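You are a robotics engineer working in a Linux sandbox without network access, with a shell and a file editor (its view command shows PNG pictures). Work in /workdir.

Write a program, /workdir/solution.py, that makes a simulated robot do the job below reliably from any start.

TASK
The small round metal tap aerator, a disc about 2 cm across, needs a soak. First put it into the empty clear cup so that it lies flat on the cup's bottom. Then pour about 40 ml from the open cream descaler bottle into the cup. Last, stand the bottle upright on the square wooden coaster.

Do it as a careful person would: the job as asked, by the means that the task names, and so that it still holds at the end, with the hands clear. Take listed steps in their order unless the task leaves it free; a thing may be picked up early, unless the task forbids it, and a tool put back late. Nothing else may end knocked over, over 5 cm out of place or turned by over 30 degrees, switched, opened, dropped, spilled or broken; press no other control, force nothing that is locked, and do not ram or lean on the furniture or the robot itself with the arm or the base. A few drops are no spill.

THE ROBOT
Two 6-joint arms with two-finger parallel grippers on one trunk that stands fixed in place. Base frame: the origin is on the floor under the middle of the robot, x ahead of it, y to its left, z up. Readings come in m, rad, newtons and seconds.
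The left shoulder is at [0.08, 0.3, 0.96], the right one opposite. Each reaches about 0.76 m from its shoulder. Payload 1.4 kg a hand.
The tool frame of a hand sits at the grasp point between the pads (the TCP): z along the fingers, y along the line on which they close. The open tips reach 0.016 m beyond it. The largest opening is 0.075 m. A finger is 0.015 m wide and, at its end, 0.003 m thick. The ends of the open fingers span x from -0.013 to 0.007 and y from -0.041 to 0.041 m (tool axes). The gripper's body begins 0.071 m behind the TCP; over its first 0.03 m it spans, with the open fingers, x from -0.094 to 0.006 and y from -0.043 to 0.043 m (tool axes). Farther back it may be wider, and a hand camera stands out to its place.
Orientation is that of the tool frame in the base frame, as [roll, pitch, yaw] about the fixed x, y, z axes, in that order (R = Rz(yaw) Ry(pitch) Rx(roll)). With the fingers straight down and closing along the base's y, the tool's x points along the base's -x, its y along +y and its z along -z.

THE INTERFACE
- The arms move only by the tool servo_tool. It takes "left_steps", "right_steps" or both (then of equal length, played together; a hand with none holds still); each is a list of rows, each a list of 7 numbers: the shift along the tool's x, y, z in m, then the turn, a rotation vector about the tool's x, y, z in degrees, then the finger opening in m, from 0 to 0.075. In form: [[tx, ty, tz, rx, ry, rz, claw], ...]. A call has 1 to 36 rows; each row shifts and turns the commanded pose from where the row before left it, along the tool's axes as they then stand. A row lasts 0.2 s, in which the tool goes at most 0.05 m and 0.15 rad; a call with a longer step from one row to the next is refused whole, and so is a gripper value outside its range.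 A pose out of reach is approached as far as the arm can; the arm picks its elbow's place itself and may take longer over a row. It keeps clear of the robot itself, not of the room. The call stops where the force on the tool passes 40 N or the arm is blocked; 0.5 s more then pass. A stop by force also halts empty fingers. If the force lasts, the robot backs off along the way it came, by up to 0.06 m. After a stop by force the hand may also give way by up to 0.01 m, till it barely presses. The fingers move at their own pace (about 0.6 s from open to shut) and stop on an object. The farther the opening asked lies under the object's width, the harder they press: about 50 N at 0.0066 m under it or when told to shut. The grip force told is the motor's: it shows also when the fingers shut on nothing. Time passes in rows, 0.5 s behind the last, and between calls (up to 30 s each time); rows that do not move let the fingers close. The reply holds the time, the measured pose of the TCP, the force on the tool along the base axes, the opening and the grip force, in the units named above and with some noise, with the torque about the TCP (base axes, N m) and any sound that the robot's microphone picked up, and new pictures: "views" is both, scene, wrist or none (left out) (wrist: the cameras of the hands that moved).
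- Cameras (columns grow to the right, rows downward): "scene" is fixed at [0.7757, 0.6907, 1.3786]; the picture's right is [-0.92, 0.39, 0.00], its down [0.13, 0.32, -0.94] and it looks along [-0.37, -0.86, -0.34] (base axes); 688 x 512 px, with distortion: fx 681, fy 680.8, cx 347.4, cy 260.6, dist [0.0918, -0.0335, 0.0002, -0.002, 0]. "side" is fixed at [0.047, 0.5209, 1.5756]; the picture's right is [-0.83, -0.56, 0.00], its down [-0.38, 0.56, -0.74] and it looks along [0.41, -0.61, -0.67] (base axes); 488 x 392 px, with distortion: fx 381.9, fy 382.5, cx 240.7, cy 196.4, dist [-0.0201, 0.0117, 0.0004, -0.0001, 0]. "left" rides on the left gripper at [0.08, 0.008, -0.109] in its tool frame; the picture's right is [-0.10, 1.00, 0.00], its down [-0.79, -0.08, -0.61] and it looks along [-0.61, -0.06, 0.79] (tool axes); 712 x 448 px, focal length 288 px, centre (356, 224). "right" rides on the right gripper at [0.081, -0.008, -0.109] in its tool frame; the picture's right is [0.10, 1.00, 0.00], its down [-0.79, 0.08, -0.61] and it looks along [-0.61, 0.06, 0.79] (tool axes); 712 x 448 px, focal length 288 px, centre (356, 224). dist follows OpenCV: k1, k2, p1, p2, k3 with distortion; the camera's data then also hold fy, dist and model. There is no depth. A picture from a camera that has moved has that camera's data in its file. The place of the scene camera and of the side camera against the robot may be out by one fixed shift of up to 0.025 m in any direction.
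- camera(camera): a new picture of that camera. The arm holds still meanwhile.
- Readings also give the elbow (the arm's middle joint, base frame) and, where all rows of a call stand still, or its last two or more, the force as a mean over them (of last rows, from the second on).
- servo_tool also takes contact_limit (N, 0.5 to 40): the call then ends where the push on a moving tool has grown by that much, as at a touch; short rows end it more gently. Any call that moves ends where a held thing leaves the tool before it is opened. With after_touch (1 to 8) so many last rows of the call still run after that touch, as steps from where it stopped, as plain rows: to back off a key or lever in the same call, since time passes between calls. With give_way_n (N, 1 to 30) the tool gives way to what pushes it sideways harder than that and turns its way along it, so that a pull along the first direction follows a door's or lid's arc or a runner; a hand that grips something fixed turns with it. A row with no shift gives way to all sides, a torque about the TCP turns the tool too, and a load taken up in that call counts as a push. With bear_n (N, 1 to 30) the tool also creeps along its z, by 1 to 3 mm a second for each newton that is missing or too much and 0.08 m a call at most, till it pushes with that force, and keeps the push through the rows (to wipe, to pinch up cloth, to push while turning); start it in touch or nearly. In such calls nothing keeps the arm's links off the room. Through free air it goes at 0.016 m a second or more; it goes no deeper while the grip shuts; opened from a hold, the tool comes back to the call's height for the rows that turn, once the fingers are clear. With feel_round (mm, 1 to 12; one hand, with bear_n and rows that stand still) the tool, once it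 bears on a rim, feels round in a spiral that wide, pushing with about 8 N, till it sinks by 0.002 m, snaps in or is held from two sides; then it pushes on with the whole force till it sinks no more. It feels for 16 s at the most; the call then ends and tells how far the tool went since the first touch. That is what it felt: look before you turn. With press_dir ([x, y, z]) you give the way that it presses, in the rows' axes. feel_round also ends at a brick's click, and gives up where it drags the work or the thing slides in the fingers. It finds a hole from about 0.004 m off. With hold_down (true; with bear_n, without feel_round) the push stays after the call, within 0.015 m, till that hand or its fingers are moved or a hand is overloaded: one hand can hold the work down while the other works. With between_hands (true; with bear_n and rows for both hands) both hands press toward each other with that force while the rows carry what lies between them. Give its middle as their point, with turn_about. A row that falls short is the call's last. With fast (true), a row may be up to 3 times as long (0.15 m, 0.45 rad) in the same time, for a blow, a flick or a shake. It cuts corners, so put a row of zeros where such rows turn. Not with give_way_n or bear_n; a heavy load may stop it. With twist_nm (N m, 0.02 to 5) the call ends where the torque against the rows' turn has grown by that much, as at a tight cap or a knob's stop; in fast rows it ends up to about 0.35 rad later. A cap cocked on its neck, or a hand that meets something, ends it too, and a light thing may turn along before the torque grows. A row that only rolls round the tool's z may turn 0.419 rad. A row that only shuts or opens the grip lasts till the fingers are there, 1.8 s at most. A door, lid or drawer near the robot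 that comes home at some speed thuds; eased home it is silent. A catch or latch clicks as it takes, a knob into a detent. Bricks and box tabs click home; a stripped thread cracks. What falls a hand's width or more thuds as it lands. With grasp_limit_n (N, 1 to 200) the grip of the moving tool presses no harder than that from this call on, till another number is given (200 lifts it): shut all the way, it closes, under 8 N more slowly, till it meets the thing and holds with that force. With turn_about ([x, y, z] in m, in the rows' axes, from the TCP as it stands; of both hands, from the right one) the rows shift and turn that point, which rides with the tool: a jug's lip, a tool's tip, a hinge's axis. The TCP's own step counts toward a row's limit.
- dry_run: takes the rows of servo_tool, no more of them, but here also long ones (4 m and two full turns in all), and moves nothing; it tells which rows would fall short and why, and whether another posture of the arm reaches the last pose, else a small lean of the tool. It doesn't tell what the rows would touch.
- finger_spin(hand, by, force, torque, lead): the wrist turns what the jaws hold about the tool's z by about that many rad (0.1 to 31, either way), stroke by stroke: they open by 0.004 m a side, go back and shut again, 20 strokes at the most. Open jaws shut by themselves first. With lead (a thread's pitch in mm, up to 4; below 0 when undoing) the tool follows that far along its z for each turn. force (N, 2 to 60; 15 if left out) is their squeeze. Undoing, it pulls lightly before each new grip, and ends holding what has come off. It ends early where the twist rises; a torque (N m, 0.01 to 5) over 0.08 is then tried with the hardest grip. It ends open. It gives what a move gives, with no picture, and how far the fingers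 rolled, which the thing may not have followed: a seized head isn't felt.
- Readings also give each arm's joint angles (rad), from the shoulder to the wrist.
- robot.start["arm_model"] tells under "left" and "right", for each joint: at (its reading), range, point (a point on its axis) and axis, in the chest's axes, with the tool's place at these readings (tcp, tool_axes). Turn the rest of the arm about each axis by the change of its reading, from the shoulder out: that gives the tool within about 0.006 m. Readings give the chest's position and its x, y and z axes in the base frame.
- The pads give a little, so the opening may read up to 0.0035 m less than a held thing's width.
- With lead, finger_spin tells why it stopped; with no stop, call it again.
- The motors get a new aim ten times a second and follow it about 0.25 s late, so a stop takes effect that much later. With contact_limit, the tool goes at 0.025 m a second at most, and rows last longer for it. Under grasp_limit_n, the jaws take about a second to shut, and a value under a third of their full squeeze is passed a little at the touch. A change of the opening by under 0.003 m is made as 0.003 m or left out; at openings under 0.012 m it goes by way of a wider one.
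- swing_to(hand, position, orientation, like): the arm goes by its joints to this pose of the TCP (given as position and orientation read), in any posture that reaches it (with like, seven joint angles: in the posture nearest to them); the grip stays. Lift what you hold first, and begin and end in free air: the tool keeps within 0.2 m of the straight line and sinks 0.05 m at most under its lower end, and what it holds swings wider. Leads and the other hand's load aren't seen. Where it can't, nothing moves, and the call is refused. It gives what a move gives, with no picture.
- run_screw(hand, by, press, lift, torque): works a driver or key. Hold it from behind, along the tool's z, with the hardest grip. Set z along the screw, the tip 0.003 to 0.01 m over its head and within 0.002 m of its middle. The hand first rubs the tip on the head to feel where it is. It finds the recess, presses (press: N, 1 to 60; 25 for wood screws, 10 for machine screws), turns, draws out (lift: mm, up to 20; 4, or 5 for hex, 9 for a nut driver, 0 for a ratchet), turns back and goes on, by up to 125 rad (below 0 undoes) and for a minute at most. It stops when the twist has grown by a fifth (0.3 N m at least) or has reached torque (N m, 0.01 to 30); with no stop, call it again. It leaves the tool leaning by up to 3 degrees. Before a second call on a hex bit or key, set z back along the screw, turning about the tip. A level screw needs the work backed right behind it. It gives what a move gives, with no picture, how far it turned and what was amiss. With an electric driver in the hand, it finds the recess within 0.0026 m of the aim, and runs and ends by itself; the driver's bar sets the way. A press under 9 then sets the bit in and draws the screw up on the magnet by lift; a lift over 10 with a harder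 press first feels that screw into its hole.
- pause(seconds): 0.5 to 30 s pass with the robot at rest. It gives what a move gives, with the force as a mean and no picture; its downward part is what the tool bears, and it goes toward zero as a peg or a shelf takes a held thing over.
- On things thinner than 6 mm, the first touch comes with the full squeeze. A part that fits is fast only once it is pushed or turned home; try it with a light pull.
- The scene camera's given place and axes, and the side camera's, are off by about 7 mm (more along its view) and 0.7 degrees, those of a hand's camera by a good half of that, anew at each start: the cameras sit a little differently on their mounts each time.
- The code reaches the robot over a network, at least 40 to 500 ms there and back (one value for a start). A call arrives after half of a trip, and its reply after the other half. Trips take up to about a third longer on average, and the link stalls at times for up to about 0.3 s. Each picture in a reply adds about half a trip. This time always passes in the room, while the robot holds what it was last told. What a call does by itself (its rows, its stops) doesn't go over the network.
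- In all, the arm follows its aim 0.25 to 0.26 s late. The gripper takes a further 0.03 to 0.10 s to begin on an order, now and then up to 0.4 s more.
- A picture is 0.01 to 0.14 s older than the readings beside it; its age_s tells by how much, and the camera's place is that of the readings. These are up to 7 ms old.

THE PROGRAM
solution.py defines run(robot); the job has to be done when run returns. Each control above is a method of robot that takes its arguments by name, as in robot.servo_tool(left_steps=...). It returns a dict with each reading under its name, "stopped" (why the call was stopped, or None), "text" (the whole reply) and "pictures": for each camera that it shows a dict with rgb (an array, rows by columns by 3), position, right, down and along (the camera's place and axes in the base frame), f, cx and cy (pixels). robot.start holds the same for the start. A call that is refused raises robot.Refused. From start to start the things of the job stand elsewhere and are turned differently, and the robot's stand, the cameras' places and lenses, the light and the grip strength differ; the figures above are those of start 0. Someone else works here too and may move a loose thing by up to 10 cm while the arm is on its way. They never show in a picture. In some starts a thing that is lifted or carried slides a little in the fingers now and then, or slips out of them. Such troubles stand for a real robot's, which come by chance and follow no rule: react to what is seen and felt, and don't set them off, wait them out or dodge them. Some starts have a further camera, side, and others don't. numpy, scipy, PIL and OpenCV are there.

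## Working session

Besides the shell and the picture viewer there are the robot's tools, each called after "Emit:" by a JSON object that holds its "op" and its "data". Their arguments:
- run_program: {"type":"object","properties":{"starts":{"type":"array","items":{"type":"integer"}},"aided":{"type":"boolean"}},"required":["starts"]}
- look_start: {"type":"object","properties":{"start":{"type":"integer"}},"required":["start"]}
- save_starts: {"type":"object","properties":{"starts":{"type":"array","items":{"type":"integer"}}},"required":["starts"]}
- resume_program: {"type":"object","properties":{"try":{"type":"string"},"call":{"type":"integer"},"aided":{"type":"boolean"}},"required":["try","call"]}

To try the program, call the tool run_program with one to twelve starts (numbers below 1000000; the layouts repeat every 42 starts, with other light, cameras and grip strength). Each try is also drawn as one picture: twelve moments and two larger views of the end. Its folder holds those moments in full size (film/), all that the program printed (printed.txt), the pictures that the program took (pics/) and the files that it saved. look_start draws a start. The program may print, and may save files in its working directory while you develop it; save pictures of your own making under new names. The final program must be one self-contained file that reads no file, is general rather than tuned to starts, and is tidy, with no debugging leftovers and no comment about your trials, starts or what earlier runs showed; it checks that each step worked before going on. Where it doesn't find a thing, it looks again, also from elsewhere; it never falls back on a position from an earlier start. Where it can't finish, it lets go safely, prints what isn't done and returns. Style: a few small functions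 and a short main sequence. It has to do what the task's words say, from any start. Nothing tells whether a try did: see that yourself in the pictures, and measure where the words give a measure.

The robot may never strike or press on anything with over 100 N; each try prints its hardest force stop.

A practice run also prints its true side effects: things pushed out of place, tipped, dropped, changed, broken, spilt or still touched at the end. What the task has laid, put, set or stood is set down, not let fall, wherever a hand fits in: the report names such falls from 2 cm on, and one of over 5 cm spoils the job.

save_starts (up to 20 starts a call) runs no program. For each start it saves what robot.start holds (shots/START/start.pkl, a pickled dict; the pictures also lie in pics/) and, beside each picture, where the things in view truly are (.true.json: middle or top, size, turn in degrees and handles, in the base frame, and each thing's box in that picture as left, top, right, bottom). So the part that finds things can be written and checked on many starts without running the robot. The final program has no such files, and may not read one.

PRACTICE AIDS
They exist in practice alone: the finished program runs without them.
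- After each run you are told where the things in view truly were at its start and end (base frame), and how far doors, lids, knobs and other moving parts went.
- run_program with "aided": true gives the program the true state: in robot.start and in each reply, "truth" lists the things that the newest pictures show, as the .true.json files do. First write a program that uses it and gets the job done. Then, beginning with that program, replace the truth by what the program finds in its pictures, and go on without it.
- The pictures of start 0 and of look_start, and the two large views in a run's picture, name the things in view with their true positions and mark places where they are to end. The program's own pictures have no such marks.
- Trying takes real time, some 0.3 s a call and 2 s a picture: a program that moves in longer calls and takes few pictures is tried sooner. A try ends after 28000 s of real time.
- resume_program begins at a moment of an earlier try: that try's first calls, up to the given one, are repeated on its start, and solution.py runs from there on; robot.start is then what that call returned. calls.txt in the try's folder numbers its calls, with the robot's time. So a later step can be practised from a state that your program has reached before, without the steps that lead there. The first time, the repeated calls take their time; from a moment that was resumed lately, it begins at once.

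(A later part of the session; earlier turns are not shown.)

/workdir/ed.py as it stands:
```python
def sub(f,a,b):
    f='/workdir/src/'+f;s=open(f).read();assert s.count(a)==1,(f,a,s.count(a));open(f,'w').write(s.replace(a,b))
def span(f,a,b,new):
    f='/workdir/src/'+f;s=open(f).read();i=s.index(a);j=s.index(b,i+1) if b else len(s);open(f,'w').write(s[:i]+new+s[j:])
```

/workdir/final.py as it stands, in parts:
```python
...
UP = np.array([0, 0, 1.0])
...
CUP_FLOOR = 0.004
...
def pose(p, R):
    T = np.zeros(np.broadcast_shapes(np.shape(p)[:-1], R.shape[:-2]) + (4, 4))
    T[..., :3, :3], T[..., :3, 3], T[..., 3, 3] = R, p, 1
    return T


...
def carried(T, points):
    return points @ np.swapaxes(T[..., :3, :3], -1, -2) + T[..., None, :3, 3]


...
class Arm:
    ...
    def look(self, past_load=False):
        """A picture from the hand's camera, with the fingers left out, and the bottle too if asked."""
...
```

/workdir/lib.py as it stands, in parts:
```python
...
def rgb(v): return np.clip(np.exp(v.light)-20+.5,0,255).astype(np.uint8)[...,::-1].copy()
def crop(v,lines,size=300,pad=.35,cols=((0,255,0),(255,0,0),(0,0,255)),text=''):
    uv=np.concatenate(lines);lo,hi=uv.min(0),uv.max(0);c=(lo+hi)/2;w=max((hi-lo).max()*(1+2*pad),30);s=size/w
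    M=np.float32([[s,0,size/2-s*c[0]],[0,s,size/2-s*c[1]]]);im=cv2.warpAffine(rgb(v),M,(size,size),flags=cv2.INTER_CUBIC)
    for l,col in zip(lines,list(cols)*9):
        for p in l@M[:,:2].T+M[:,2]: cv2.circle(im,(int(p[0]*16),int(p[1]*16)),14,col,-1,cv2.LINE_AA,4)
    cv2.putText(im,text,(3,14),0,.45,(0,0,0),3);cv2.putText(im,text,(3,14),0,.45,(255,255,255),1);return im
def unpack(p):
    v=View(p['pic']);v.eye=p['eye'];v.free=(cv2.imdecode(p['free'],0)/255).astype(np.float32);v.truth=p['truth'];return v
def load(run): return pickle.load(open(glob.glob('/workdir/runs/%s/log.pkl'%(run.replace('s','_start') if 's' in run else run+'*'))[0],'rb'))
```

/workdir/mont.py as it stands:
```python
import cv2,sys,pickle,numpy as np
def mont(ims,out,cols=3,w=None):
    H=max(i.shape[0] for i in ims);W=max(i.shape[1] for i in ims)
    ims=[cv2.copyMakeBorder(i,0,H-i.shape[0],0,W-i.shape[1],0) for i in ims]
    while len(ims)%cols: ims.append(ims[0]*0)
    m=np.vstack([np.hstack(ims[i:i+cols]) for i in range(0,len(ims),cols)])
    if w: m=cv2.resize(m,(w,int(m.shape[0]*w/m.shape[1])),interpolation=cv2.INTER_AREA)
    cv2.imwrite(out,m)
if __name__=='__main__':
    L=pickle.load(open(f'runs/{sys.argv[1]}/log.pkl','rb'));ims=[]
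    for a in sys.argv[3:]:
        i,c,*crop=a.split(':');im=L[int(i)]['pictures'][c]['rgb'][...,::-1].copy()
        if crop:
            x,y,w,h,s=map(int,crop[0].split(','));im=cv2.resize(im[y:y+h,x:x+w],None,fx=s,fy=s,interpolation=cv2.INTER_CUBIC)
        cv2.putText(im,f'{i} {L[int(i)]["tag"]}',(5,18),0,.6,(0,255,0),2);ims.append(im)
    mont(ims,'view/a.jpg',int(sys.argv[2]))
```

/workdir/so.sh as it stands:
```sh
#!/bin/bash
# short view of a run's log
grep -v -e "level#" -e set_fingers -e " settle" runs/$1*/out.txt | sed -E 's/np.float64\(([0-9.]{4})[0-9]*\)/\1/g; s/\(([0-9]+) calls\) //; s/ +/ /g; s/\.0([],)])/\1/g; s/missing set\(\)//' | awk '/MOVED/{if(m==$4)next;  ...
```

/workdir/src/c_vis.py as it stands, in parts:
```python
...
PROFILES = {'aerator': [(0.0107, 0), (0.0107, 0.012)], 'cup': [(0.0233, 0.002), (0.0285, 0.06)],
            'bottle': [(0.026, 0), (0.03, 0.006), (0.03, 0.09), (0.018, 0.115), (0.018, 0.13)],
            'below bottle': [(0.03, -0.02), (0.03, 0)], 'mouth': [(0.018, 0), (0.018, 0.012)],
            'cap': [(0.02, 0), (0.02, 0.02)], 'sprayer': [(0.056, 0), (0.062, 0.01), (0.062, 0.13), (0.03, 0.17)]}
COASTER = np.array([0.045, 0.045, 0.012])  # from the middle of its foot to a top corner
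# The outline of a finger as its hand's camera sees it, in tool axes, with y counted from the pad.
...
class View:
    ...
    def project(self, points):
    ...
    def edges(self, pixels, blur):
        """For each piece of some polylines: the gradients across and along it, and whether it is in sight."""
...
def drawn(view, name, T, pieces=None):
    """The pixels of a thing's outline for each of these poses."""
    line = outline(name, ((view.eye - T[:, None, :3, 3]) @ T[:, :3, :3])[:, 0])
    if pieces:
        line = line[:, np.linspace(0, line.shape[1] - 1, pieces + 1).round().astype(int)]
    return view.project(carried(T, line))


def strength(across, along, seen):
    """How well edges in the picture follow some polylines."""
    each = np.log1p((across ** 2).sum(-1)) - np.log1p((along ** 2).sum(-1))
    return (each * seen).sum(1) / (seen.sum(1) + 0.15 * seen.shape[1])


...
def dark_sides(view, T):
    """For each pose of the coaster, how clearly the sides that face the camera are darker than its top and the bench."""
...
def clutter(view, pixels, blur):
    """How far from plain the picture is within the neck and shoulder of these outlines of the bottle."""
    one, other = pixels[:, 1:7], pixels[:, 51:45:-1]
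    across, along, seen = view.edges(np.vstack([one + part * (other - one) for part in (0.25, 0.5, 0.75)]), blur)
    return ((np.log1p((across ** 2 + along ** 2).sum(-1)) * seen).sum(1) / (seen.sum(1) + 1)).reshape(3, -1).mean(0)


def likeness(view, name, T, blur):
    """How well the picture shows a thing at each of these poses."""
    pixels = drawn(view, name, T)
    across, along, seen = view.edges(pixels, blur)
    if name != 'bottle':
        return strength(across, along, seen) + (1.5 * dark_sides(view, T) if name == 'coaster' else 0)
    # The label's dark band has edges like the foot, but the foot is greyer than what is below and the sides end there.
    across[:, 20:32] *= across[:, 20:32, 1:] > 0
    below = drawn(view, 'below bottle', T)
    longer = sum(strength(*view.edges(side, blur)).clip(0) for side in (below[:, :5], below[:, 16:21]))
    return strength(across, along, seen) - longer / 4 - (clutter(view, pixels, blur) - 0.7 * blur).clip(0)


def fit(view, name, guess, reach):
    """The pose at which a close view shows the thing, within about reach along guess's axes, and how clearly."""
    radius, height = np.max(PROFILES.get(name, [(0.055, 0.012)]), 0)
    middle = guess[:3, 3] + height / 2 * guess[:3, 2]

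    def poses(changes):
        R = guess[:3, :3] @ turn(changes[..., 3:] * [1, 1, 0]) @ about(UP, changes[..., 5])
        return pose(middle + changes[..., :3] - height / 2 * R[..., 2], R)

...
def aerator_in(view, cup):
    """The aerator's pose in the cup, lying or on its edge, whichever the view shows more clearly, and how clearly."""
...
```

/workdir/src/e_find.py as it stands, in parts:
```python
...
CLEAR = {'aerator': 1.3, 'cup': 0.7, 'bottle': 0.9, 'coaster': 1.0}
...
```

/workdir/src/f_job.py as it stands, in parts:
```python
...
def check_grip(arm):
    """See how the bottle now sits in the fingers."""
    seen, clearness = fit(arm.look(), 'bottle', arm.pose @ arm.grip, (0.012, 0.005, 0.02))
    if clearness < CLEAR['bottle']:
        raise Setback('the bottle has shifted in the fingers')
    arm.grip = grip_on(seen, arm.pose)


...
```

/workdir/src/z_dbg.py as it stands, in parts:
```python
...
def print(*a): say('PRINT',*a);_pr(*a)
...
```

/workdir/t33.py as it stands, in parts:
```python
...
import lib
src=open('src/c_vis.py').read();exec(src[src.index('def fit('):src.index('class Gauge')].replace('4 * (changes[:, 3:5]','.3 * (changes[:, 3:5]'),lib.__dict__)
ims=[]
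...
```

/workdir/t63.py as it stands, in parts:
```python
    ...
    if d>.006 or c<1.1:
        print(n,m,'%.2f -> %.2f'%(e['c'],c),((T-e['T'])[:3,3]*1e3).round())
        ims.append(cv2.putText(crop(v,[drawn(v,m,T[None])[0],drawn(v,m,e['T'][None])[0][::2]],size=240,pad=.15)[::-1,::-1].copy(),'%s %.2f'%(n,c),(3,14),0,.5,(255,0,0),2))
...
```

View /workdir/view/a.jpg

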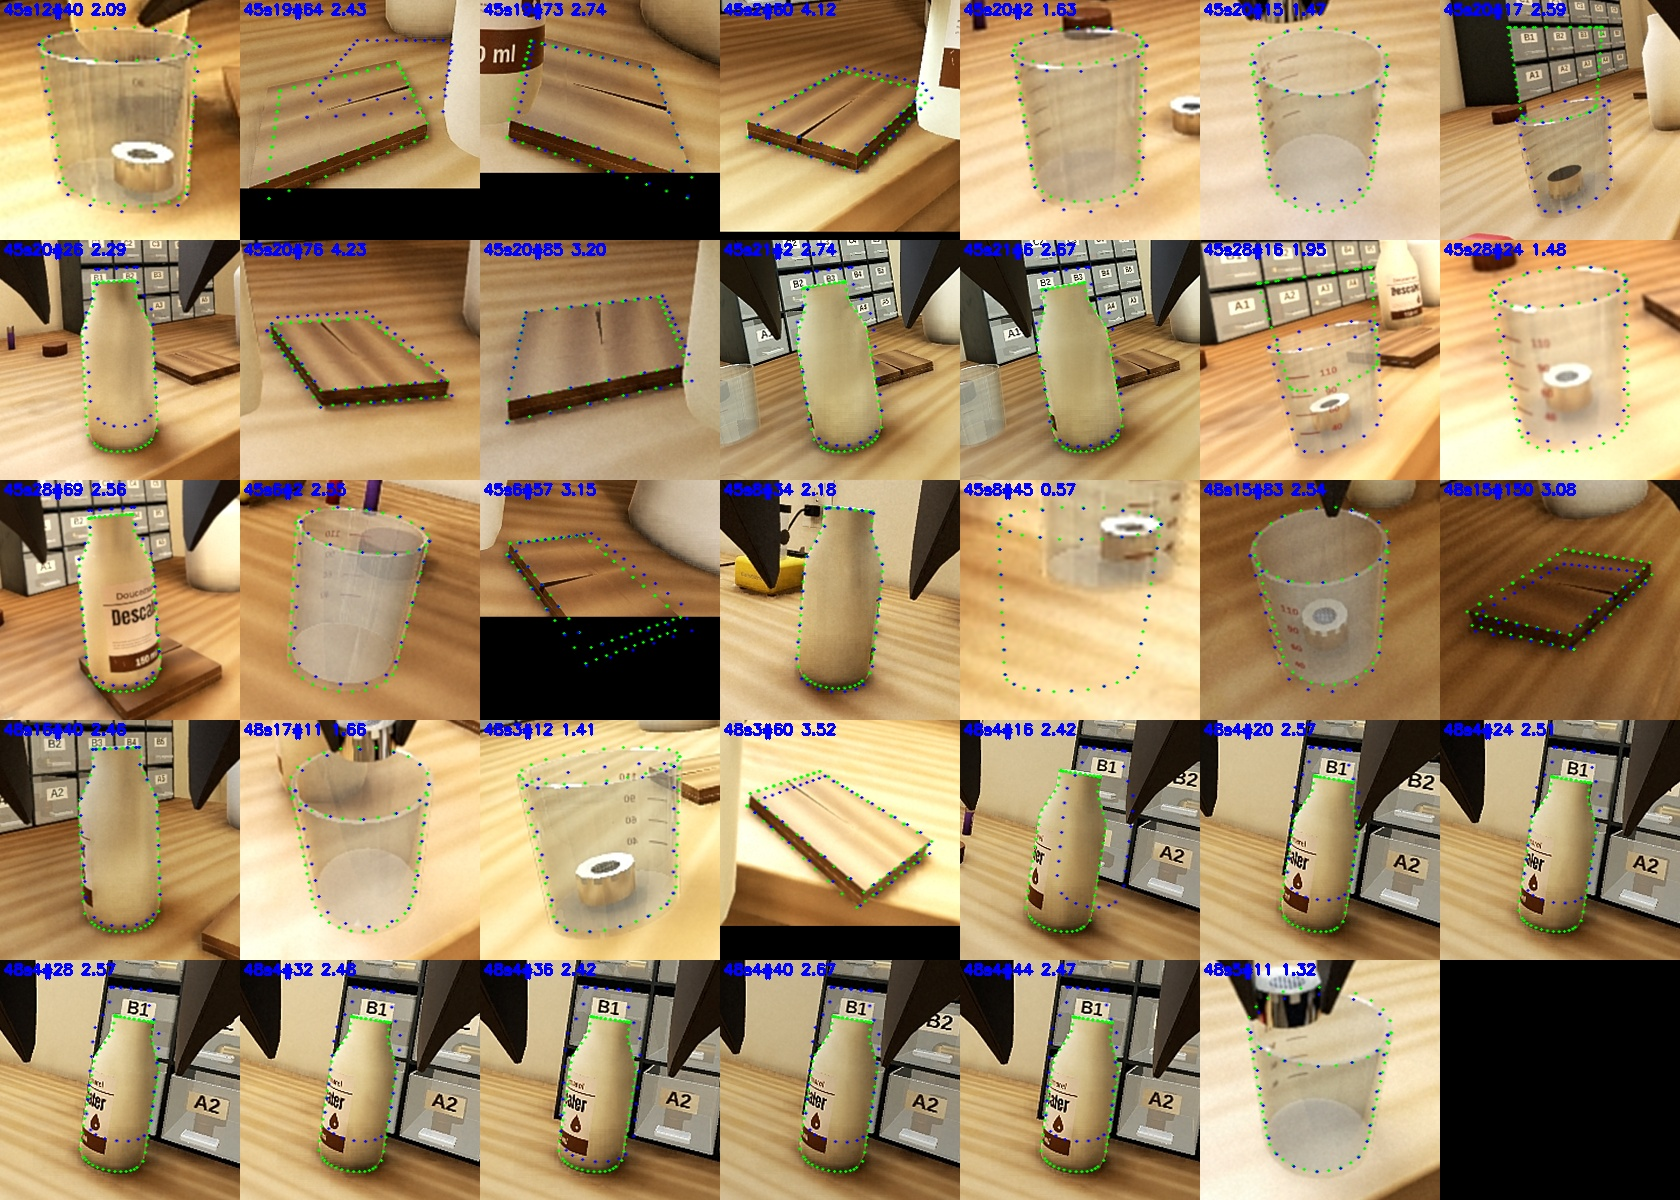

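```bash
cd /workdir; cat > t64.py <<'EOF'
from lib import *
def cl(v,T,blur):
    px=drawn(v,'cup',T[None]);one,other=px[:,1:12],px[:,35:24:-1]
    across,along,seen=v.edges(np.vstack([one+p*(other-one) for p in(.25,.5,.75)]),blur)
    return ((np.log1p((across**2+along**2).sum(-1))*seen).sum(1)/(seen.sum(1)+1)).mean()
C=[]
for d in sorted(glob.glob('runs/04[58]*')):
    for i,e in enumerate(pickle.load(open(d+'/log.pkl','rb'))):
        if e.get('name')=='cup' and e['kind']=='fit':
            v=unpack(e['view']);C.append((cl(v,e['T'],1),cl(v,e['T'],2),e['c'],d[5:]+'#%d'%i))
            if C[-1][3] in('045_start20#17','045_start28#16'):
                T=fit(v,'cup',e['guess'],(.04,.04,.035))[0];print(C[-1],'false',cl(v,T,1),cl(v,T,2))
print(len(C),np.percentile([c[:3] for c in C],[0,10,50,90,97,100],axis=0).T.round(2));print([(round(float(c[0]),2),round(c[2],2),c[3]) for c in sorted(C)[-8:]])
EOF
python3 t64.py
```

```text
(np.float32(1.018418), np.float32(1.3084844), np.float64(1.695451021194458), '045_start20#17') false 2.3978522 2.8943884
(np.float32(1.1925906), np.float32(1.4421726), np.float64(1.6615564823150635), '045_start28#16') false 1.1139809 1.6756779
232 [[0.25 0.44 0.83 1.24 1.52 1.85]
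 [0.41 0.68 1.2  1.66 1.97 2.43]
 [0.42 1.3  1.75 2.39 2.66 3.03]]
[(1.51, np.float64(1.75), '048_start3#38'), (1.59, np.float64(1.98), '048_start1#26'), (1.6, np.float64(1.64), '045_start0#21'), (1.64, np.float64(1.84), '045_start8#50'), (1.65, np.float64(0.57), '045_start8#45'), (1.66, np.float64(1.74), '048_start19#27'), (1.76, np.float64(1.62), '045_start12#39'), (1.85, np.float64(0.79), '048_start15#3')]
```

```bash
cd /workdir; cat > t65.py <<'EOF'
from lib import *
import lib
from multiprocessing import Pool
D=[]
for d in sorted(glob.glob('runs/04[58]*')):
    for i,e in enumerate(pickle.load(open(d+'/log.pkl','rb'))):
        if e.get('name')=='cup' and e['kind']=='fit' and np.ndim(e['reach']) and e['c']>1: D.append((d[6:].replace('_start','s')+'#%d'%i,e))
def mk(sat,w):
    def lk(view,name,T,blur):
        px=drawn(view,name,T);across,along,seen=view.edges(px,blur)
        each=np.log1p((across**2).sum(-1))-np.log1p((along**2).sum(-1))
        if sat: each=each.clip(max=sat)
        s=(each*seen).sum(1)/(seen.sum(1)+.15*seen.shape[1])
        if w:
            grey=view.edges(px[:,6:31],2*blur);s=s+w*(np.tanh(grey[0][...,1])*grey[2]).sum(1)/(grey[2].sum(1)+3)
        return s
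    return lk
V={'base':mk(0,0),'sat2.5':mk(2.5,0),'grey1':mk(0,1),'sat2.5+grey1':mk(2.5,1)}
def one(k):
    n,e=D[k];v=unpack(e['view']);o=[];mid=v.project(carried(e['T'],np.array([[0,0,.03]])))[0];size=v.focal[0]*.03/np.linalg.norm(v.eye-e['T'][:3,3])
    for lk in V.values():
        lib.likeness=lk;T,c=fit(v,'cup',e['T'],.008)
        lib.likeness=lambda view,name,T,blur: lk(view,name,T,blur)-5*(np.linalg.norm(view.project(carried(T,np.array([[0,0,.03]])))[:,0]-mid,axis=-1)<.5*size)
        o.append((c,fit(v,'cup',e['guess'],.06)[1],np.linalg.norm((T-e['T'])[:3,3])*1e3))
    return o
R=np.array(Pool(2).map(one,range(len(D))));print(len(D))
for j,k in enumerate(V):
    m=R[:,j,0]-R[:,j,1];P=lambda x,q:np.percentile(x,q).round(2)
    print(k,'true',P(R[:,j,0],[0,10,50]),'false',P(R[:,j,1],[50,90,100]),'margin',P(m,[0,3,10,50]),'shift',P(R[:,j,2],[50,90,100]),[D[i][0] for i in m.argsort()[:4]])
EOF
time timeout 570 python3 t65.py
```

```text
143
base true [1.11 1.45 1.85] false [1.31 2.29 3.08] margin [-1.3  -0.92 -0.51  0.61] shift [0.09 0.35 3.13] ['45s28#27', '45s20#2', '45s28#16', '45s20#17']
sat2.5 true [1.01 1.32 1.56] false [0.94 1.26 1.76] margin [-0.27  0.09  0.34  0.64] shift [0.42 1.22 3.29] ['48s13#7', '45s19#12', '45s2#18', '45s20#17']
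grey1 true [0.97 1.67 2.6 ] false [1.87 2.53 3.25] margin [-1.33 -0.72 -0.09  0.81] shift [0.28 2.55 5.15] ['45s12#26', '45s2#18', '45s20#2', '48s13#7']
sat2.5+grey1 true [1.07 1.52 2.34] false [1.58 1.93 2.21] margin [-0.7  -0.12  0.21  0.75] shift [0.75 2.73 6.42] ['45s20#2', '45s12#26', '48s13#7', '48s13#20']
real	4m13.370s
user	7m29.655s
sys	0m44.717s
```

```bash
cd /workdir; python3 - <<'EOF'
from ed import *
sub('c_vis.py','''def strength(across, along, seen):
    """How well edges in the picture follow some polylines."""
    each = np.log1p((across ** 2).sum(-1)) - np.log1p((along ** 2).sum(-1))
''','''def strength(across, along, seen, most=np.inf):
    """How well edges in the picture follow some polylines, with each piece counting this much at most."""
    each = np.minimum(np.log1p((across ** 2).sum(-1)) - np.log1p((along ** 2).sum(-1)), most)
''')
sub('c_vis.py','''    if name != 'bottle':
''','''    if name == 'cup':  # its edges are faint, so a few strong ones behind it must not win
        return strength(across, along, seen, 2.3)
    if name != 'bottle':
''')
EOF
cat > t66.py <<'EOF'
from lib import *
from multiprocessing import Pool
D=[]
for d in sorted(glob.glob('runs/04[58]*')):
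    for i,e in enumerate(pickle.load(open(d+'/log.pkl','rb'))):
        if e.get('name') in sys.argv[1].split(',') and e['kind']=='fit': D.append((d[6:].replace('_start','s')+'#%d'%i,e))
def one(k):
    n,e=D[k];r=e['reach'];r=(.04,.04,.035) if np.ndim(r) and r[0]>.03 and r[2]>.02 else r;return fit(unpack(e['view']),e['name'],e['guess'],r)
ims=[];C={}
for (n,e),(T,c) in zip(D,Pool(2).map(one,range(len(D)))):
    v=unpack(e['view']);d=np.linalg.norm((T-e['T'])[:3,3]);m=e['name'];C.setdefault((m,str(e['reach'])),[]).append(c)
    if d>float(sys.argv[2]) or c<float(sys.argv[3]):
        print(n,m,e['reach'],'%.2f -> %.2f'%(e['c'],c),((T-e['T'])[:3,3]*1e3).round())
        ims.append(cv2.putText(crop(v,[drawn(v,m,T[None])[0],drawn(v,m,e['T'][None])[0][::2]],size=220,pad=.25)[::-1,::-1].copy(),'%s %.2f'%(n,c),(3,14),0,.5,(255,0,0),2))
for k,c in C.items(): print(k,len(c),np.percentile(c,[0,5,20,50]).round(2))
mont(ims,'view/a.jpg',7)
EOF
python3 t66.py cup,bottle .011 1.05
```

```text
45s12#37 bottle (0.012, 0.005, 0.02) 2.12 -> 1.94 [-2. -0. 26.]
45s16#3 cup 0.012 0.63 -> 0.40 [-0. -2.  0.]
45s19#5 cup 0.02 0.77 -> 0.73 [ 5.  0. -1.]
45s19#39 cup (0.04, 0.04, 0.03) 1.26 -> 0.97 [ 2.  1. -1.]
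45s20#3 cup 0.012 0.47 -> 0.72 [-6.  3.  3.]
45s20#26 bottle (0.04, 0.04, 0.03) 1.96 -> 2.29 [-15.  11. -11.]
45s20#28 bottle (0.012, 0.005, 0.02) 2.00 -> 1.48 [ -2.   2. -13.]
45s20#29 bottle (0.012, 0.005, 0.02) 1.67 -> 1.18 [  1.  -6. -15.]
45s21#2 bottle (0.04, 0.04, 0.03) 2.03 -> 2.74 [  6.  -6. -12.]
45s21#3 bottle 0.012 1.60 -> 2.59 [ -3.  -7. -13.]
45s21#6 bottle (0.04, 0.04, 0.03) 2.19 -> 2.67 [  9.  -8. -12.]
45s21#17 cup 0.02 1.04 -> 0.94 [-0.  0. -0.]
45s21#26 cup 0.02 1.36 -> 1.18 [ 3. 10. -7.]
45s28#6 cup 0.012 0.96 -> 0.73 [ 0.  2. -0.]
45s28#37 bottle (0.012, 0.005, 0.02) 1.66 -> 1.89 [ 6.  4. 25.]
45s8#45 cup (0.04, 0.04, 0.03) 0.57 -> 0.41 [-0. -0.  0.]
45s8#48 bottle (0.012, 0.005, 0.02) 1.52 -> 1.03 [ 0. -0. -0.]
45s8#88 bottle (0.012, 0.005, 0.02) 1.35 -> 1.31 [  2.   0. -16.]
48s1#57 bottle 0.02 2.34 -> 2.64 [13.  3.  2.]
48s15#3 cup 0.012 0.79 -> 0.70 [-9. -1. -1.]
48s15#45 cup 0.012 1.68 -> 1.42 [-10.  -1.   5.]
48s16#28 cup 0.012 1.07 -> 0.98 [0. 0. 1.]
48s17#24 bottle (0.012, 0.005, 0.02) 1.42 -> 0.81 [-1. -1.  3.]
48s18#3 cup 0.012 0.42 -> 0.45 [  0. -10.   5.]
48s3#12 cup (0.04, 0.04, 0.03) 1.23 -> 1.24 [-5.  8.  7.]
48s3#36 bottle (0.012, 0.005, 0.02) 1.54 -> 1.68 [ -7.  -0. -10.]
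48s4#16 bottle (0.04, 0.04, 0.03) 1.99 -> 2.42 [-14.  23. -23.]
48s4#17 bottle 0.012 1.38 -> 0.85 [-7. -5. -8.]
48s4#20 bottle (0.04, 0.04, 0.03) 2.72 -> 2.57 [ -8.   2. -27.]
48s4#24 bottle (0.04, 0.04, 0.03) 2.48 -> 2.51 [ -2.   3. -27.]
48s4#28 bottle (0.04, 0.04, 0.03) 2.42 -> 2.57 [ -5.   2. -26.]
48s4#29 bottle 0.012 1.59 -> 1.49 [11.  9.  2.]
48s4#32 bottle (0.04, 0.04, 0.03) 2.41 -> 2.48 [ -5.   2. -27.]
48s4#36 bottle (0.04, 0.04, 0.03) 2.53 -> 2.42 [ 29.  13. -27.]
48s4#37 bottle 0.012 1.60 -> 1.31 [ -6. -10.   4.]
48s4#40 bottle (0.04, 0.04, 0.03) 2.67 -> 2.67 [ -3.   3. -27.]
48s4#44 bottle (0.04, 0.04, 0.03) 2.41 -> 2.47 [ -3.   3. -28.]
48s4#45 bottle 0.012 1.79 -> 1.37 [  3.   5. -13.]
48s5#24 bottle (0.012, 0.005, 0.02) 1.11 -> 1.43 [ 3.  0. 21.]
('cup', '(0.04, 0.04, 0.03)') 144 [0.41 1.22 1.36 1.51]
('cup', '0.012') 59 [0.4  0.72 1.18 1.35]
('cup', '0.02') 29 [0.73 1.   1.17 1.33]
('bottle', '(0.04, 0.04, 0.03)') 68 [1.39 2.03 2.35 2.56]
('bottle', '0.012') 43 [0.85 1.31 1.63 2.32]
('bottle', '(0.012, 0.005, 0.02)') 80 [0.81 1.12 1.3  1.74]
('bottle', '0.02') 34 [1.7  1.89 2.21 2.5 ]
```

View /workdir/view/a.jpg

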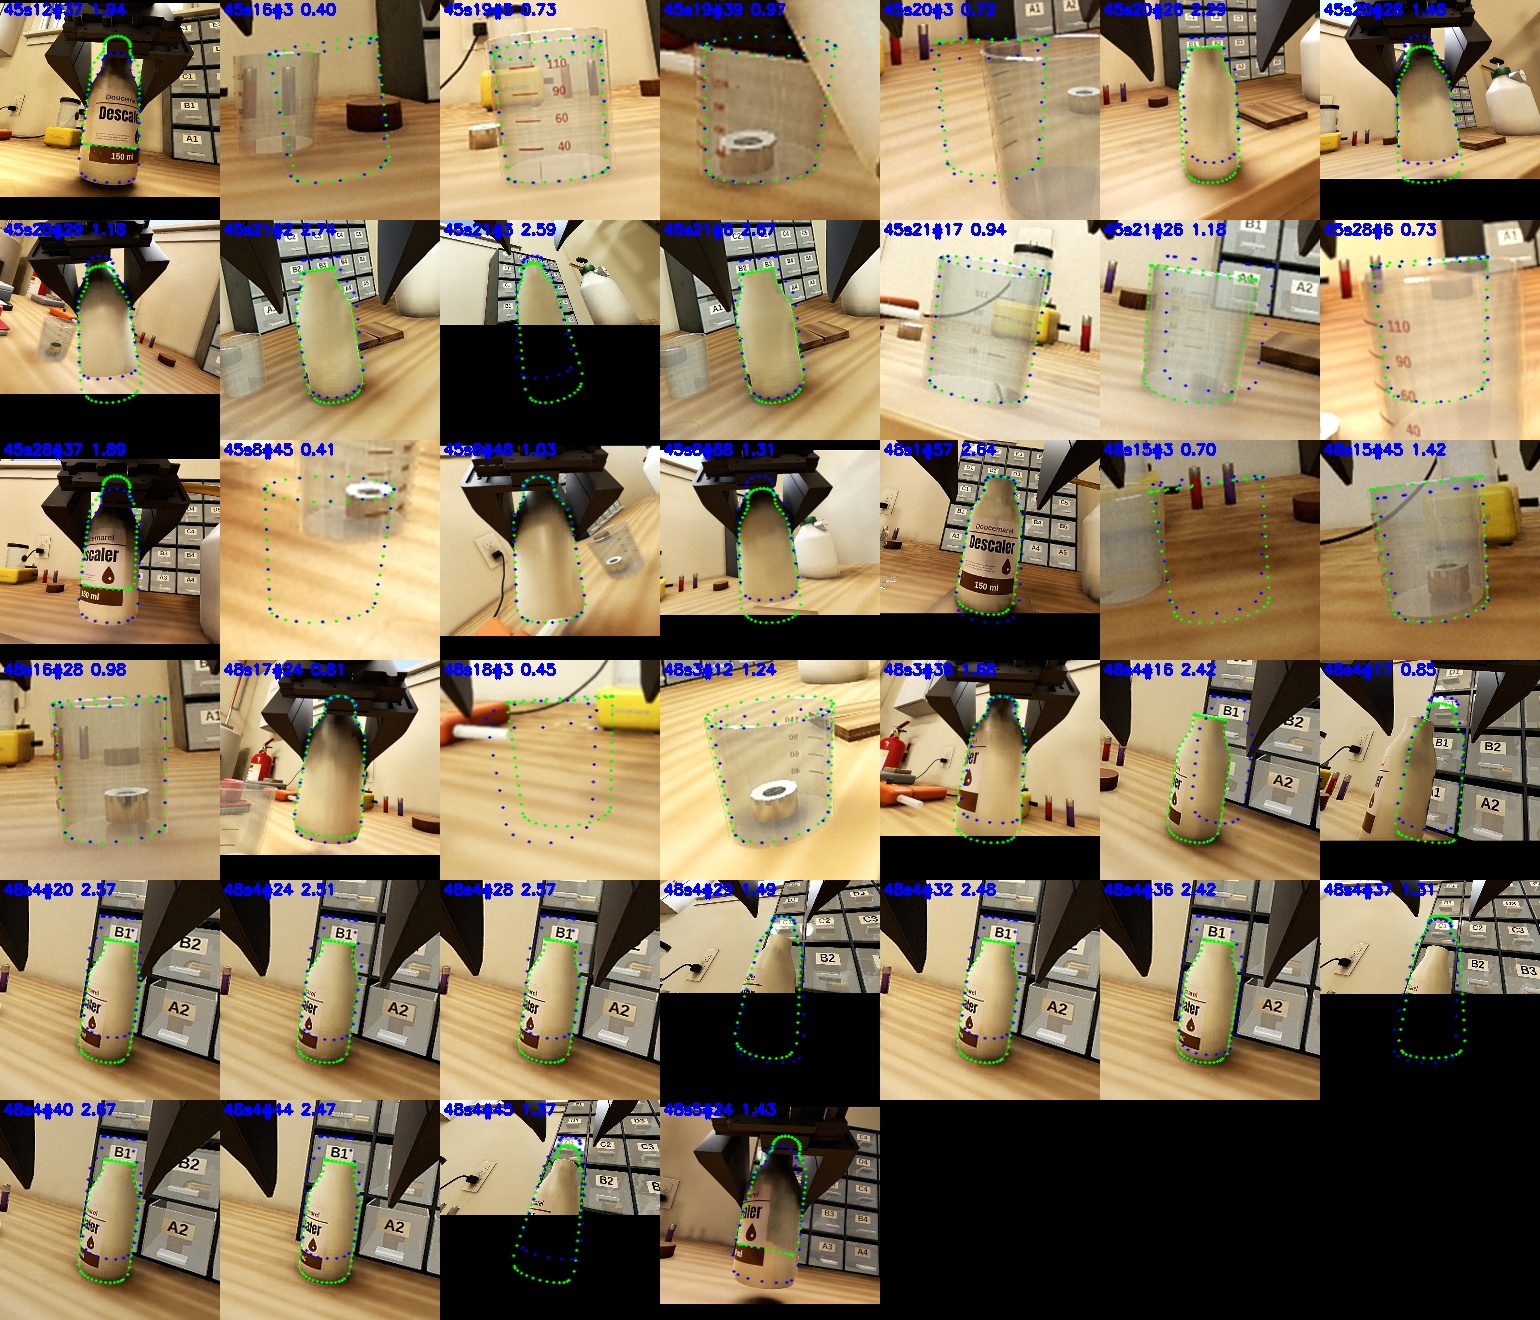

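```bash
cd /workdir; python3 - <<'EOF'
from ed import *
sub('c_vis.py','''COASTER = np''','''PROFILES['held bottle'] = PROFILES['bottle']
COASTER = np''')
span('c_vis.py','    if name != \'bottle\':','def fit(','''    if 'bottle' not in name:
        return strength(across, along, seen) + (1.5 * dark_sides(view, T) if name == 'coaster' else 0)
    # The label's dark band has edges like the foot, but the foot is greyer than what is below and the sides end there.
    across[:, 20:32] *= across[:, 20:32, 1:] > 0
    below = drawn(view, 'below bottle', T)
    longer = sum(strength(*view.edges(side, blur)).clip(0) for side in (below[:, :5], below[:, 16:21]))
    busy = (clutter(view, pixels, blur) - 0.7 * blur).clip(0) if name == 'bottle' else 0  # a held neck is in shadow
    return strength(across, along, seen) - longer / 4 - busy


''')
sub('f_job.py',"""fit(arm.look(), 'bottle', arm.pose @ arm.grip, (0.012, 0.005, 0.02))
    if clearness < CLEAR['bottle']:""","""fit(arm.look(), 'held bottle', arm.pose @ arm.grip, (0.012, 0.005, 0.02))
    if clearness < CLEAR['held bottle']:""")
EOF
sed -i "s/return fit(unpack(e\['view'\]),e\['name'\],e\['guess'\],r)/return fit(unpack(e['view']),'held bottle' if r==(.012,.005,.02) else e['name'],e['guess'],r)/; s/and e\['kind'\]=='fit': D/and e['kind']=='fit' and (e['name']!='bottle' or e['reach']==(.012,.005,.02)) and e['reach']!=(.005,.018,.018): D/" t66.py; python3 t66.py bottle,aerator .005 1.15; grep -h aerator_in runs/04[58]*/out.txt | awk '{print $6}' | sort | head -5 | tr '\n' ' '
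```

```text
45s0#37 bottle (0.012, 0.005, 0.02) 1.76 -> 2.12 [-5. -2.  2.]
45s12#38 bottle (0.012, 0.005, 0.02) 2.09 -> 2.24 [ 2.  3. -4.]
45s19#75 bottle (0.012, 0.005, 0.02) 1.49 -> 1.78 [ 5.  2. -6.]
45s8#37 bottle (0.012, 0.005, 0.02) 2.14 -> 2.26 [8. 0. 2.]
48s3#36 bottle (0.012, 0.005, 0.02) 1.54 -> 2.04 [-7. -0. -9.]
48s5#24 bottle (0.012, 0.005, 0.02) 1.11 -> 1.69 [ 4. -1. -6.]
('aerator', '(0.04, 0.04, 0.03)') 35 [2.41 2.58 2.89 3.13]
('aerator', '0.012') 35 [2.57 2.63 2.89 3.17]
('aerator', '0.008') 35 [2.08 2.21 2.46 2.79]
('aerator', '(0.02, 0.02, 0.005)') 41 [1.18 1.35 2.23 2.56]
('bottle', '(0.012, 0.005, 0.02)') 80 [1.31 1.51 1.78 2.16]
('aerator', '0.02') 10 [2.9  2.95 3.01 3.22]
1.33 1.35 1.40 2.01 2.04 
```

View /workdir/view/a.jpg

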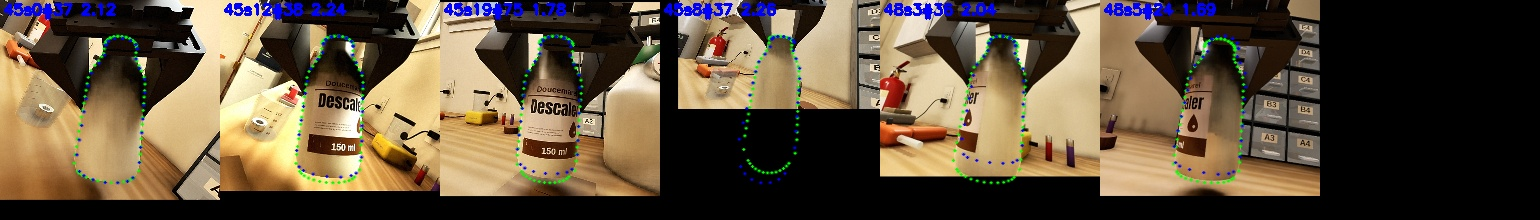

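```bash
cd /workdir; grep "aerator_in\|stands_on" runs/048*/out.txt | sed -E 's/runs.048_start//; s/out.txt//; s/ +/ /g; s/\([0-9]+ calls\)//' | cut -c1-130; ./so.sh 048_start15 130 | grep "prepare\|relay\|PRINT\|let_go\|touch_down\|take " | cut -c1-175
```

```text
1/:100 197.2 aerator_in  2.54 upright 1.00 true tilt 0
1/:220 403.9 stands_on_coaster  (np.True_, [[0.517, -0.309, 0.977], [0.509, -0.313, 0.906]])
13/: 56 91.3 aerator_in  2.75 upright 1.00 true tilt 0
13/:190 256.7 stands_on_coaster  (np.True_, [[0.449, -0.22, 0.977], [0.446, -0.209, 0.906]])
14/: 54 91.4 aerator_in  2.92 upright 1.00 true tilt 0
14/:174 259.6 stands_on_coaster  (np.True_, [[0.509, -0.082, 0.977], [0.505, -0.074, 0.906]])
15/:153 312.9 aerator_in  2.46 upright 0.99 true tilt 0
15/:191 390.3 aerator_in  1.33 upright -0.12 true tilt 0
15/:237 481.0 aerator_in  2.04 upright 1.00 true tilt 0
15/:242 491.8 aerator_in  2.54 upright 1.00 true tilt 0
15/:281 570.7 aerator_in  1.40 upright -0.06 true tilt 0
15/:333 666.2 aerator_in  2.01 upright 1.00 true tilt 0
15/:338 677.4 aerator_in  2.21 upright 1.00 true tilt 0
15/:378 755.3 aerator_in  1.35 upright 1.00 true tilt 0
15/:501 944.9 stands_on_coaster  (np.True_, [[0.549, -0.17, 0.977], [0.553, -0.162, 0.906]])
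16/:131 281.4 aerator_in  2.56 upright 0.99 true tilt 0
16/:172 360.0 aerator_in  2.65 upright 1.00 true tilt 0
16/:283 561.9 stands_on_coaster  (np.True_, [[0.488, -0.221, 0.977], [0.491, -0.204, 0.906]])
17/: 96 181.5 aerator_in  2.62 upright 1.00 true tilt 0
17/:242 354.8 stands_on_coaster  (np.True_, [[0.639, -0.146, 0.977], [0.633, -0.136, 0.906]])
18/: 90 206.9 aerator_in  2.29 upright 1.00 true tilt 0
18/:202 404.8 stands_on_coaster  (np.True_, [[0.539, -0.167, 0.977], [0.551, -0.145, 0.906]])
19/:143 288.5 aerator_in  2.82 upright 1.00 true tilt 0
19/:181 367.3 aerator_in  2.62 upright 0.99 true tilt 0
19/:329 612.9 stands_on_coaster  (np.True_, [[0.633, -0.167, 0.977], [0.614, -0.167, 0.906]])
22/: 91 174.6 aerator_in  3.08 upright 1.00 true tilt 0
22/:131 241.9 aerator_in  3.22 upright 1.00 true tilt 0
22/:267 408.5 stands_on_coaster  (np.True_, [[0.541, -0.168, 0.977], [0.539, -0.168, 0.906]])
3/: 90 165.3 aerator_in  2.04 upright 1.00 true tilt 0
3/:134 234.9 aerator_in  2.98 upright 0.99 true tilt 0
3/:256 445.0 stands_on_coaster  (np.True_, [[0.516, -0.092, 0.977], [0.505, -0.095, 0.906]])
4/: 51 90.8 aerator_in  2.45 upright 1.00 true tilt 0
5/: 93 200.0 aerator_in  2.43 upright 1.00 true tilt 0
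5/:217 378.8 stands_on_coaster  (np.True_, [[0.612, -0.191, 0.977], [0.599, -0.186, 0.906]])
 14 17.6 plan_relay ('cup', array([0.492, 0. , 0.9 ]), 0.12, 1)
 24 62.3 PRINT Taking a fresh look, since the cup is not where it was
 42 84.6 plan_relay ('bottle', array([ 0.642, -0.09 , 0.9 ]), np.float64(0), -1)
 57 140.3 take bottle grip [120.1 0. 47. ]
 74 162.1 touch_down right err [3.3 1.3 5.4] bias [6.5 2. 1.7]
 75 163.9 let_go {'aerator': ([0.506, 0.106, 0.906], 0, 23), 'cup': ([0.719, 0.195, 0.93], 0, -160), 'bottle': ([0.642, -0.089, 0.
 79 171.4 plan_relay ('cup', array([ 0.492, -0.03 , 0.9 ]), 0.43, 1)
 93 214.5 take cup grip [55.2 0. 23.2]
109 237.6 touch_down left err [ 2.5 -1.7 -3.6] bias [ 1.1 0.5 -13.9]
110 239.4 let_go {'aerator': ([0.506, 0.106, 0.906], 0, 23), 'cup': ([0.493, -0.026, 0.93], 0, -161), 'bottle': ([0.642, -0.089, 0
114 247.2 prepare risk 0.19 side 1 take [0.512 0.091 0.919] -24/29 put [ 0.489 -0.04 0.952] -38/32
134 273.6 touch_down left err [ 2. -0.7 -8.1] bias [ 0. 0.2 -13.3]
138 279.8 take aerator grip [ 7.5 0. 11.8]
147 296.9 let_go {'aerator': ([0.497, -0.031, 0.91], 0, 7), 'cup': ([0.493, -0.026, 0.93], 0, -161), 'bottle': ([0.642, -0.089, 0.
155 320.1 prepare risk 0.42 side 1 take [ 0.494 -0.03 0.956] -44/66 put None
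169 342.6 take cup grip [55.7 0. 24.9]
182 370.4 touch_down left err [ 3.3 -0.2 1.1] bias [ 0.6 -1.8 7.7]
183 372.2 let_go {'aerator': ([0.718, 0.191, 0.91], 0, 13), 'cup': ([0.712, 0.196, 0.93], 0, -155), 'bottle': ([0.642, -0.089, 0.9
193 397.5 plan_relay ('cup', array([0.522, 0.03 , 0.9 ]), 0.25, 1)
208 433.2 take cup grip [35.9 0. 22.4]
224 456.2 touch_down left err [ 1.9 -0.7 -4.6] bias [ 0.6 -0.2 -11.4]
225 458.0 let_go {'aerator': ([0.527, 0.029, 0.91], 0, 10), 'cup': ([0.522, 0.032, 0.93], 0, -159), 'bottle': ([0.642, -0.089, 0.9
229 465.6 prepare risk 0.00 side 1 take None put [0.518 0.02 0.952] -31/32
244 498.5 prepare risk 0.29 side 1 take [0.522 0.035 0.95 ] 19/62 put None
259 522.0 take cup grip [42.3 0. 27.1]
272 550.4 touch_down left err [ 3.3 -0.6 7.9] bias [ 0.3 2.2 -0.4]
273 552.2 let_go {'aerator': ([0.72, 0.191, 0.91], 0, 4), 'cup': ([0.716, 0.194, 0.93], 0, -166), 'bottle': ([0.642, -0.089, 0.965
283 578.0 plan_relay ('cup', array([0.522, 0.03 , 0.9 ]), 0.33, 1)
297 610.4 take cup grip [48. 0. 24.8]
318 637.9 touch_down left err [ 4.6 0.9 -6.3] bias [ -2.8 0.1 -23.6]
319 639.7 let_go {'aerator': ([0.538, 0.036, 0.91], 0, 7), 'cup': ([0.534, 0.038, 0.93], 0, -161), 'bottle': ([0.642, -0.089, 0.96
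323 647.3 prepare risk 0.12 side 1 take None put [0.529 0.025 0.952] -30/32
340 684.0 prepare risk 0.29 side 1 take [0.535 0.035 0.95 ] 19/62 put None
356 707.2 take cup grip [44.8 0. 25.8]
369 735.4 touch_down left err [3. 0.4 7.3] bias [-0.3 1.2 -2.5]
370 737.2 let_go {'aerator': ([0.714, 0.194, 0.91], 0, 2), 'cup': ([0.711, 0.195, 0.93], 0, -168), 'bottle': ([0.642, -0.089, 0.96
380 762.3 prepare risk 0.32 side 1 take [ 0.64 -0.086 0.967] -33/70 put None
397 794.6 take bottle grip [61.1 0. 23.3]
490 917.5 touch_down left err [-14.2 15.3 6.3] bias [ 42.5 -43.8 15.8]
491 919.3 let_go {'aerator': ([0.714, 0.194, 0.91], 0, 2), 'cup': ([0.711, 0.195, 0.93], 0, -168), 'bottle': ([0.549, -0.17, 0.977
```

```bash
cd /workdir; cat > t67.py <<'EOF'
from lib import *
ims=[]
for run in sys.argv[1:]:
  L=load(run)
  for i,e in enumerate(L):
    if e.get('name')=='aerator' and e['reach']==(.02,.02,.005):
        v=unpack(e['view']);cup=e['guess']@pose(-CUP_FLOOR*UP,np.eye(3));T,c=aerator_in(v,cup);F,cf=fit(v,'aerator',e['guess'],e['reach']);d=drawn(v,'cup',cup[None])[0]
        ims.append(cv2.putText(crop(v,[drawn(v,'aerator',T[None])[0][::2],d[::3]],size=260,pad=.1)[::-1,::-1].copy(),'#%d %.2f flat %.2f d %.2f'%(i,c,cf,np.linalg.norm(v.eye-cup[:3,3])),(3,14),0,.5,(255,0,0),2))
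        if c<1.6: ims.append(cv2.resize(rgb(v)[::-1,::-1],(413,260))[:,76:336].copy())
mont(ims,'view/a.jpg',6)
EOF
python3 t67.py 048s15; grep -n "travel\|settle\|TEXT" runs/048_start15/out.txt | tail -9 | cut -c1-140
```

```text
376:410 822.6 travel (1 calls) right to [ 0.556 -0.049  1.049] 19/48 err [-1.6 -1.1 11.4]
380:414 827.4 settle (1 calls) left err [ 2.7 -0.9  0.1] bias [ 4.9  1.8 14.2]
410:472 872.9 travel (1 calls) right to [ 0.3  -0.33  1.14] 20/43 err [ 2.4 -3.4  4.2]
412:475 887.8 travel (1 calls) left to [ 0.369 -0.05   1.04 ] -84/37 err [2.3 2.8 7.3]
414:477 896.8 travel (1 calls) left to [ 0.568 -0.202  1.046] -44/67 err [-19.9  22.5  -8.3]
418:486 911.0 settle (5 calls) left err [-17.2  19.2  -3.1] bias [ 35.  -35.   19.1]
424:494 929.6 travel (1 calls) left to [0.3  0.33 1.14] -20/43 err [ 0.7 -0.1  1.2]
427:497 937.7 travel (1 calls) right to [ 0.453 -0.202  0.995] 73/48 err [-2.6  0.1  6.2]
430:500 942.7 travel (1 calls) right to [ 0.3  -0.33  1.14] 20/43 err [-0.7  0.   3.1]
```

View /workdir/view/a.jpg

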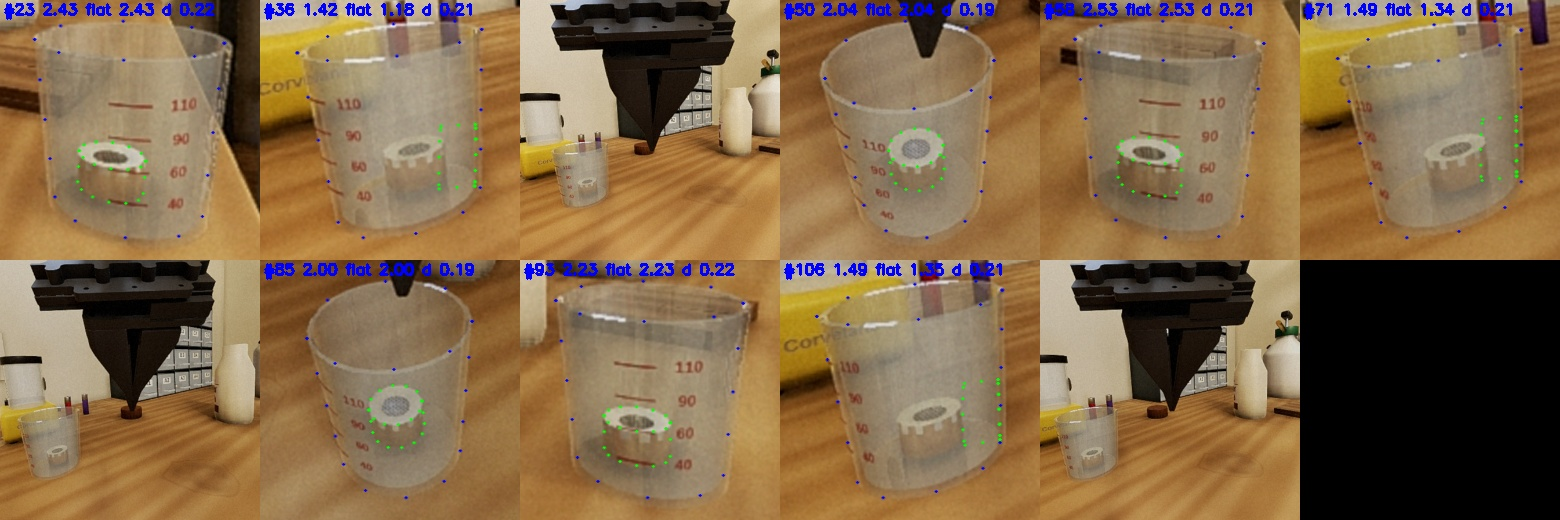

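```bash
cd /workdir; grep -l "aerator_in\|on_edge\|upright" t*.py | tr '\n' ' '; python3 - <<'EOF'
import glob,pickle,os
for d in sorted(glob.glob('runs/*')):
    f=d+'/log.pkl'
    if not os.path.exists(f) or d[5:8]>='044': continue
    try: L=pickle.load(open(f,'rb'))
    except Exception as x: continue
    k=[(i,e.get('name')) for i,e in enumerate(L) if isinstance(e,dict) and isinstance(e.get('view'),dict) and e.get('name')=='cup' and 60<e['view'].get('truth',{}).get('aerator',{}).get('tilt',0)<120]
    if k: print(d,k)
EOF
```

```text
t38.py t67.py runs/013_start1 [(11, 'cup'), (12, 'cup')]
runs/021_start12 [(0, 'cup'), (1, 'cup'), (2, 'cup'), (3, 'cup'), (6, 'cup'), (7, 'cup'), (10, 'cup'), (11, 'cup'), (12, 'cup'), (13, 'cup'), (14, 'cup'), (15, 'cup'), (16, 'cup'), (17, 'cup'), (18, 'cup'), (21, 'cup'), (22, 'cup'), (25, 'cup'), (26, 'cup')]
runs/022_start12 [(0, 'cup'), (1, 'cup'), (2, 'cup'), (3, 'cup'), (4, 'cup'), (5, 'cup'), (6, 'cup'), (7, 'cup'), (8, 'cup'), (9, 'cup'), (10, 'cup'), (11, 'cup'), (12, 'cup'), (13, 'cup'), (14, 'cup'), (15, 'cup'), (16, 'cup'), (17, 'cup'), (18, 'cup'), (19, 'cup')]
runs/024_start2 [(0, 'cup'), (1, 'cup')]
runs/025_start2 [(0, 'cup'), (1, 'cup'), (4, 'cup'), (7, 'cup'), (10, 'cup'), (13, 'cup')]
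runs/026_start2 [(0, 'cup'), (1, 'cup')]
runs/027_start12 [(0, 'cup'), (1, 'cup'), (4, 'cup'), (7, 'cup'), (10, 'cup'), (13, 'cup')]
```

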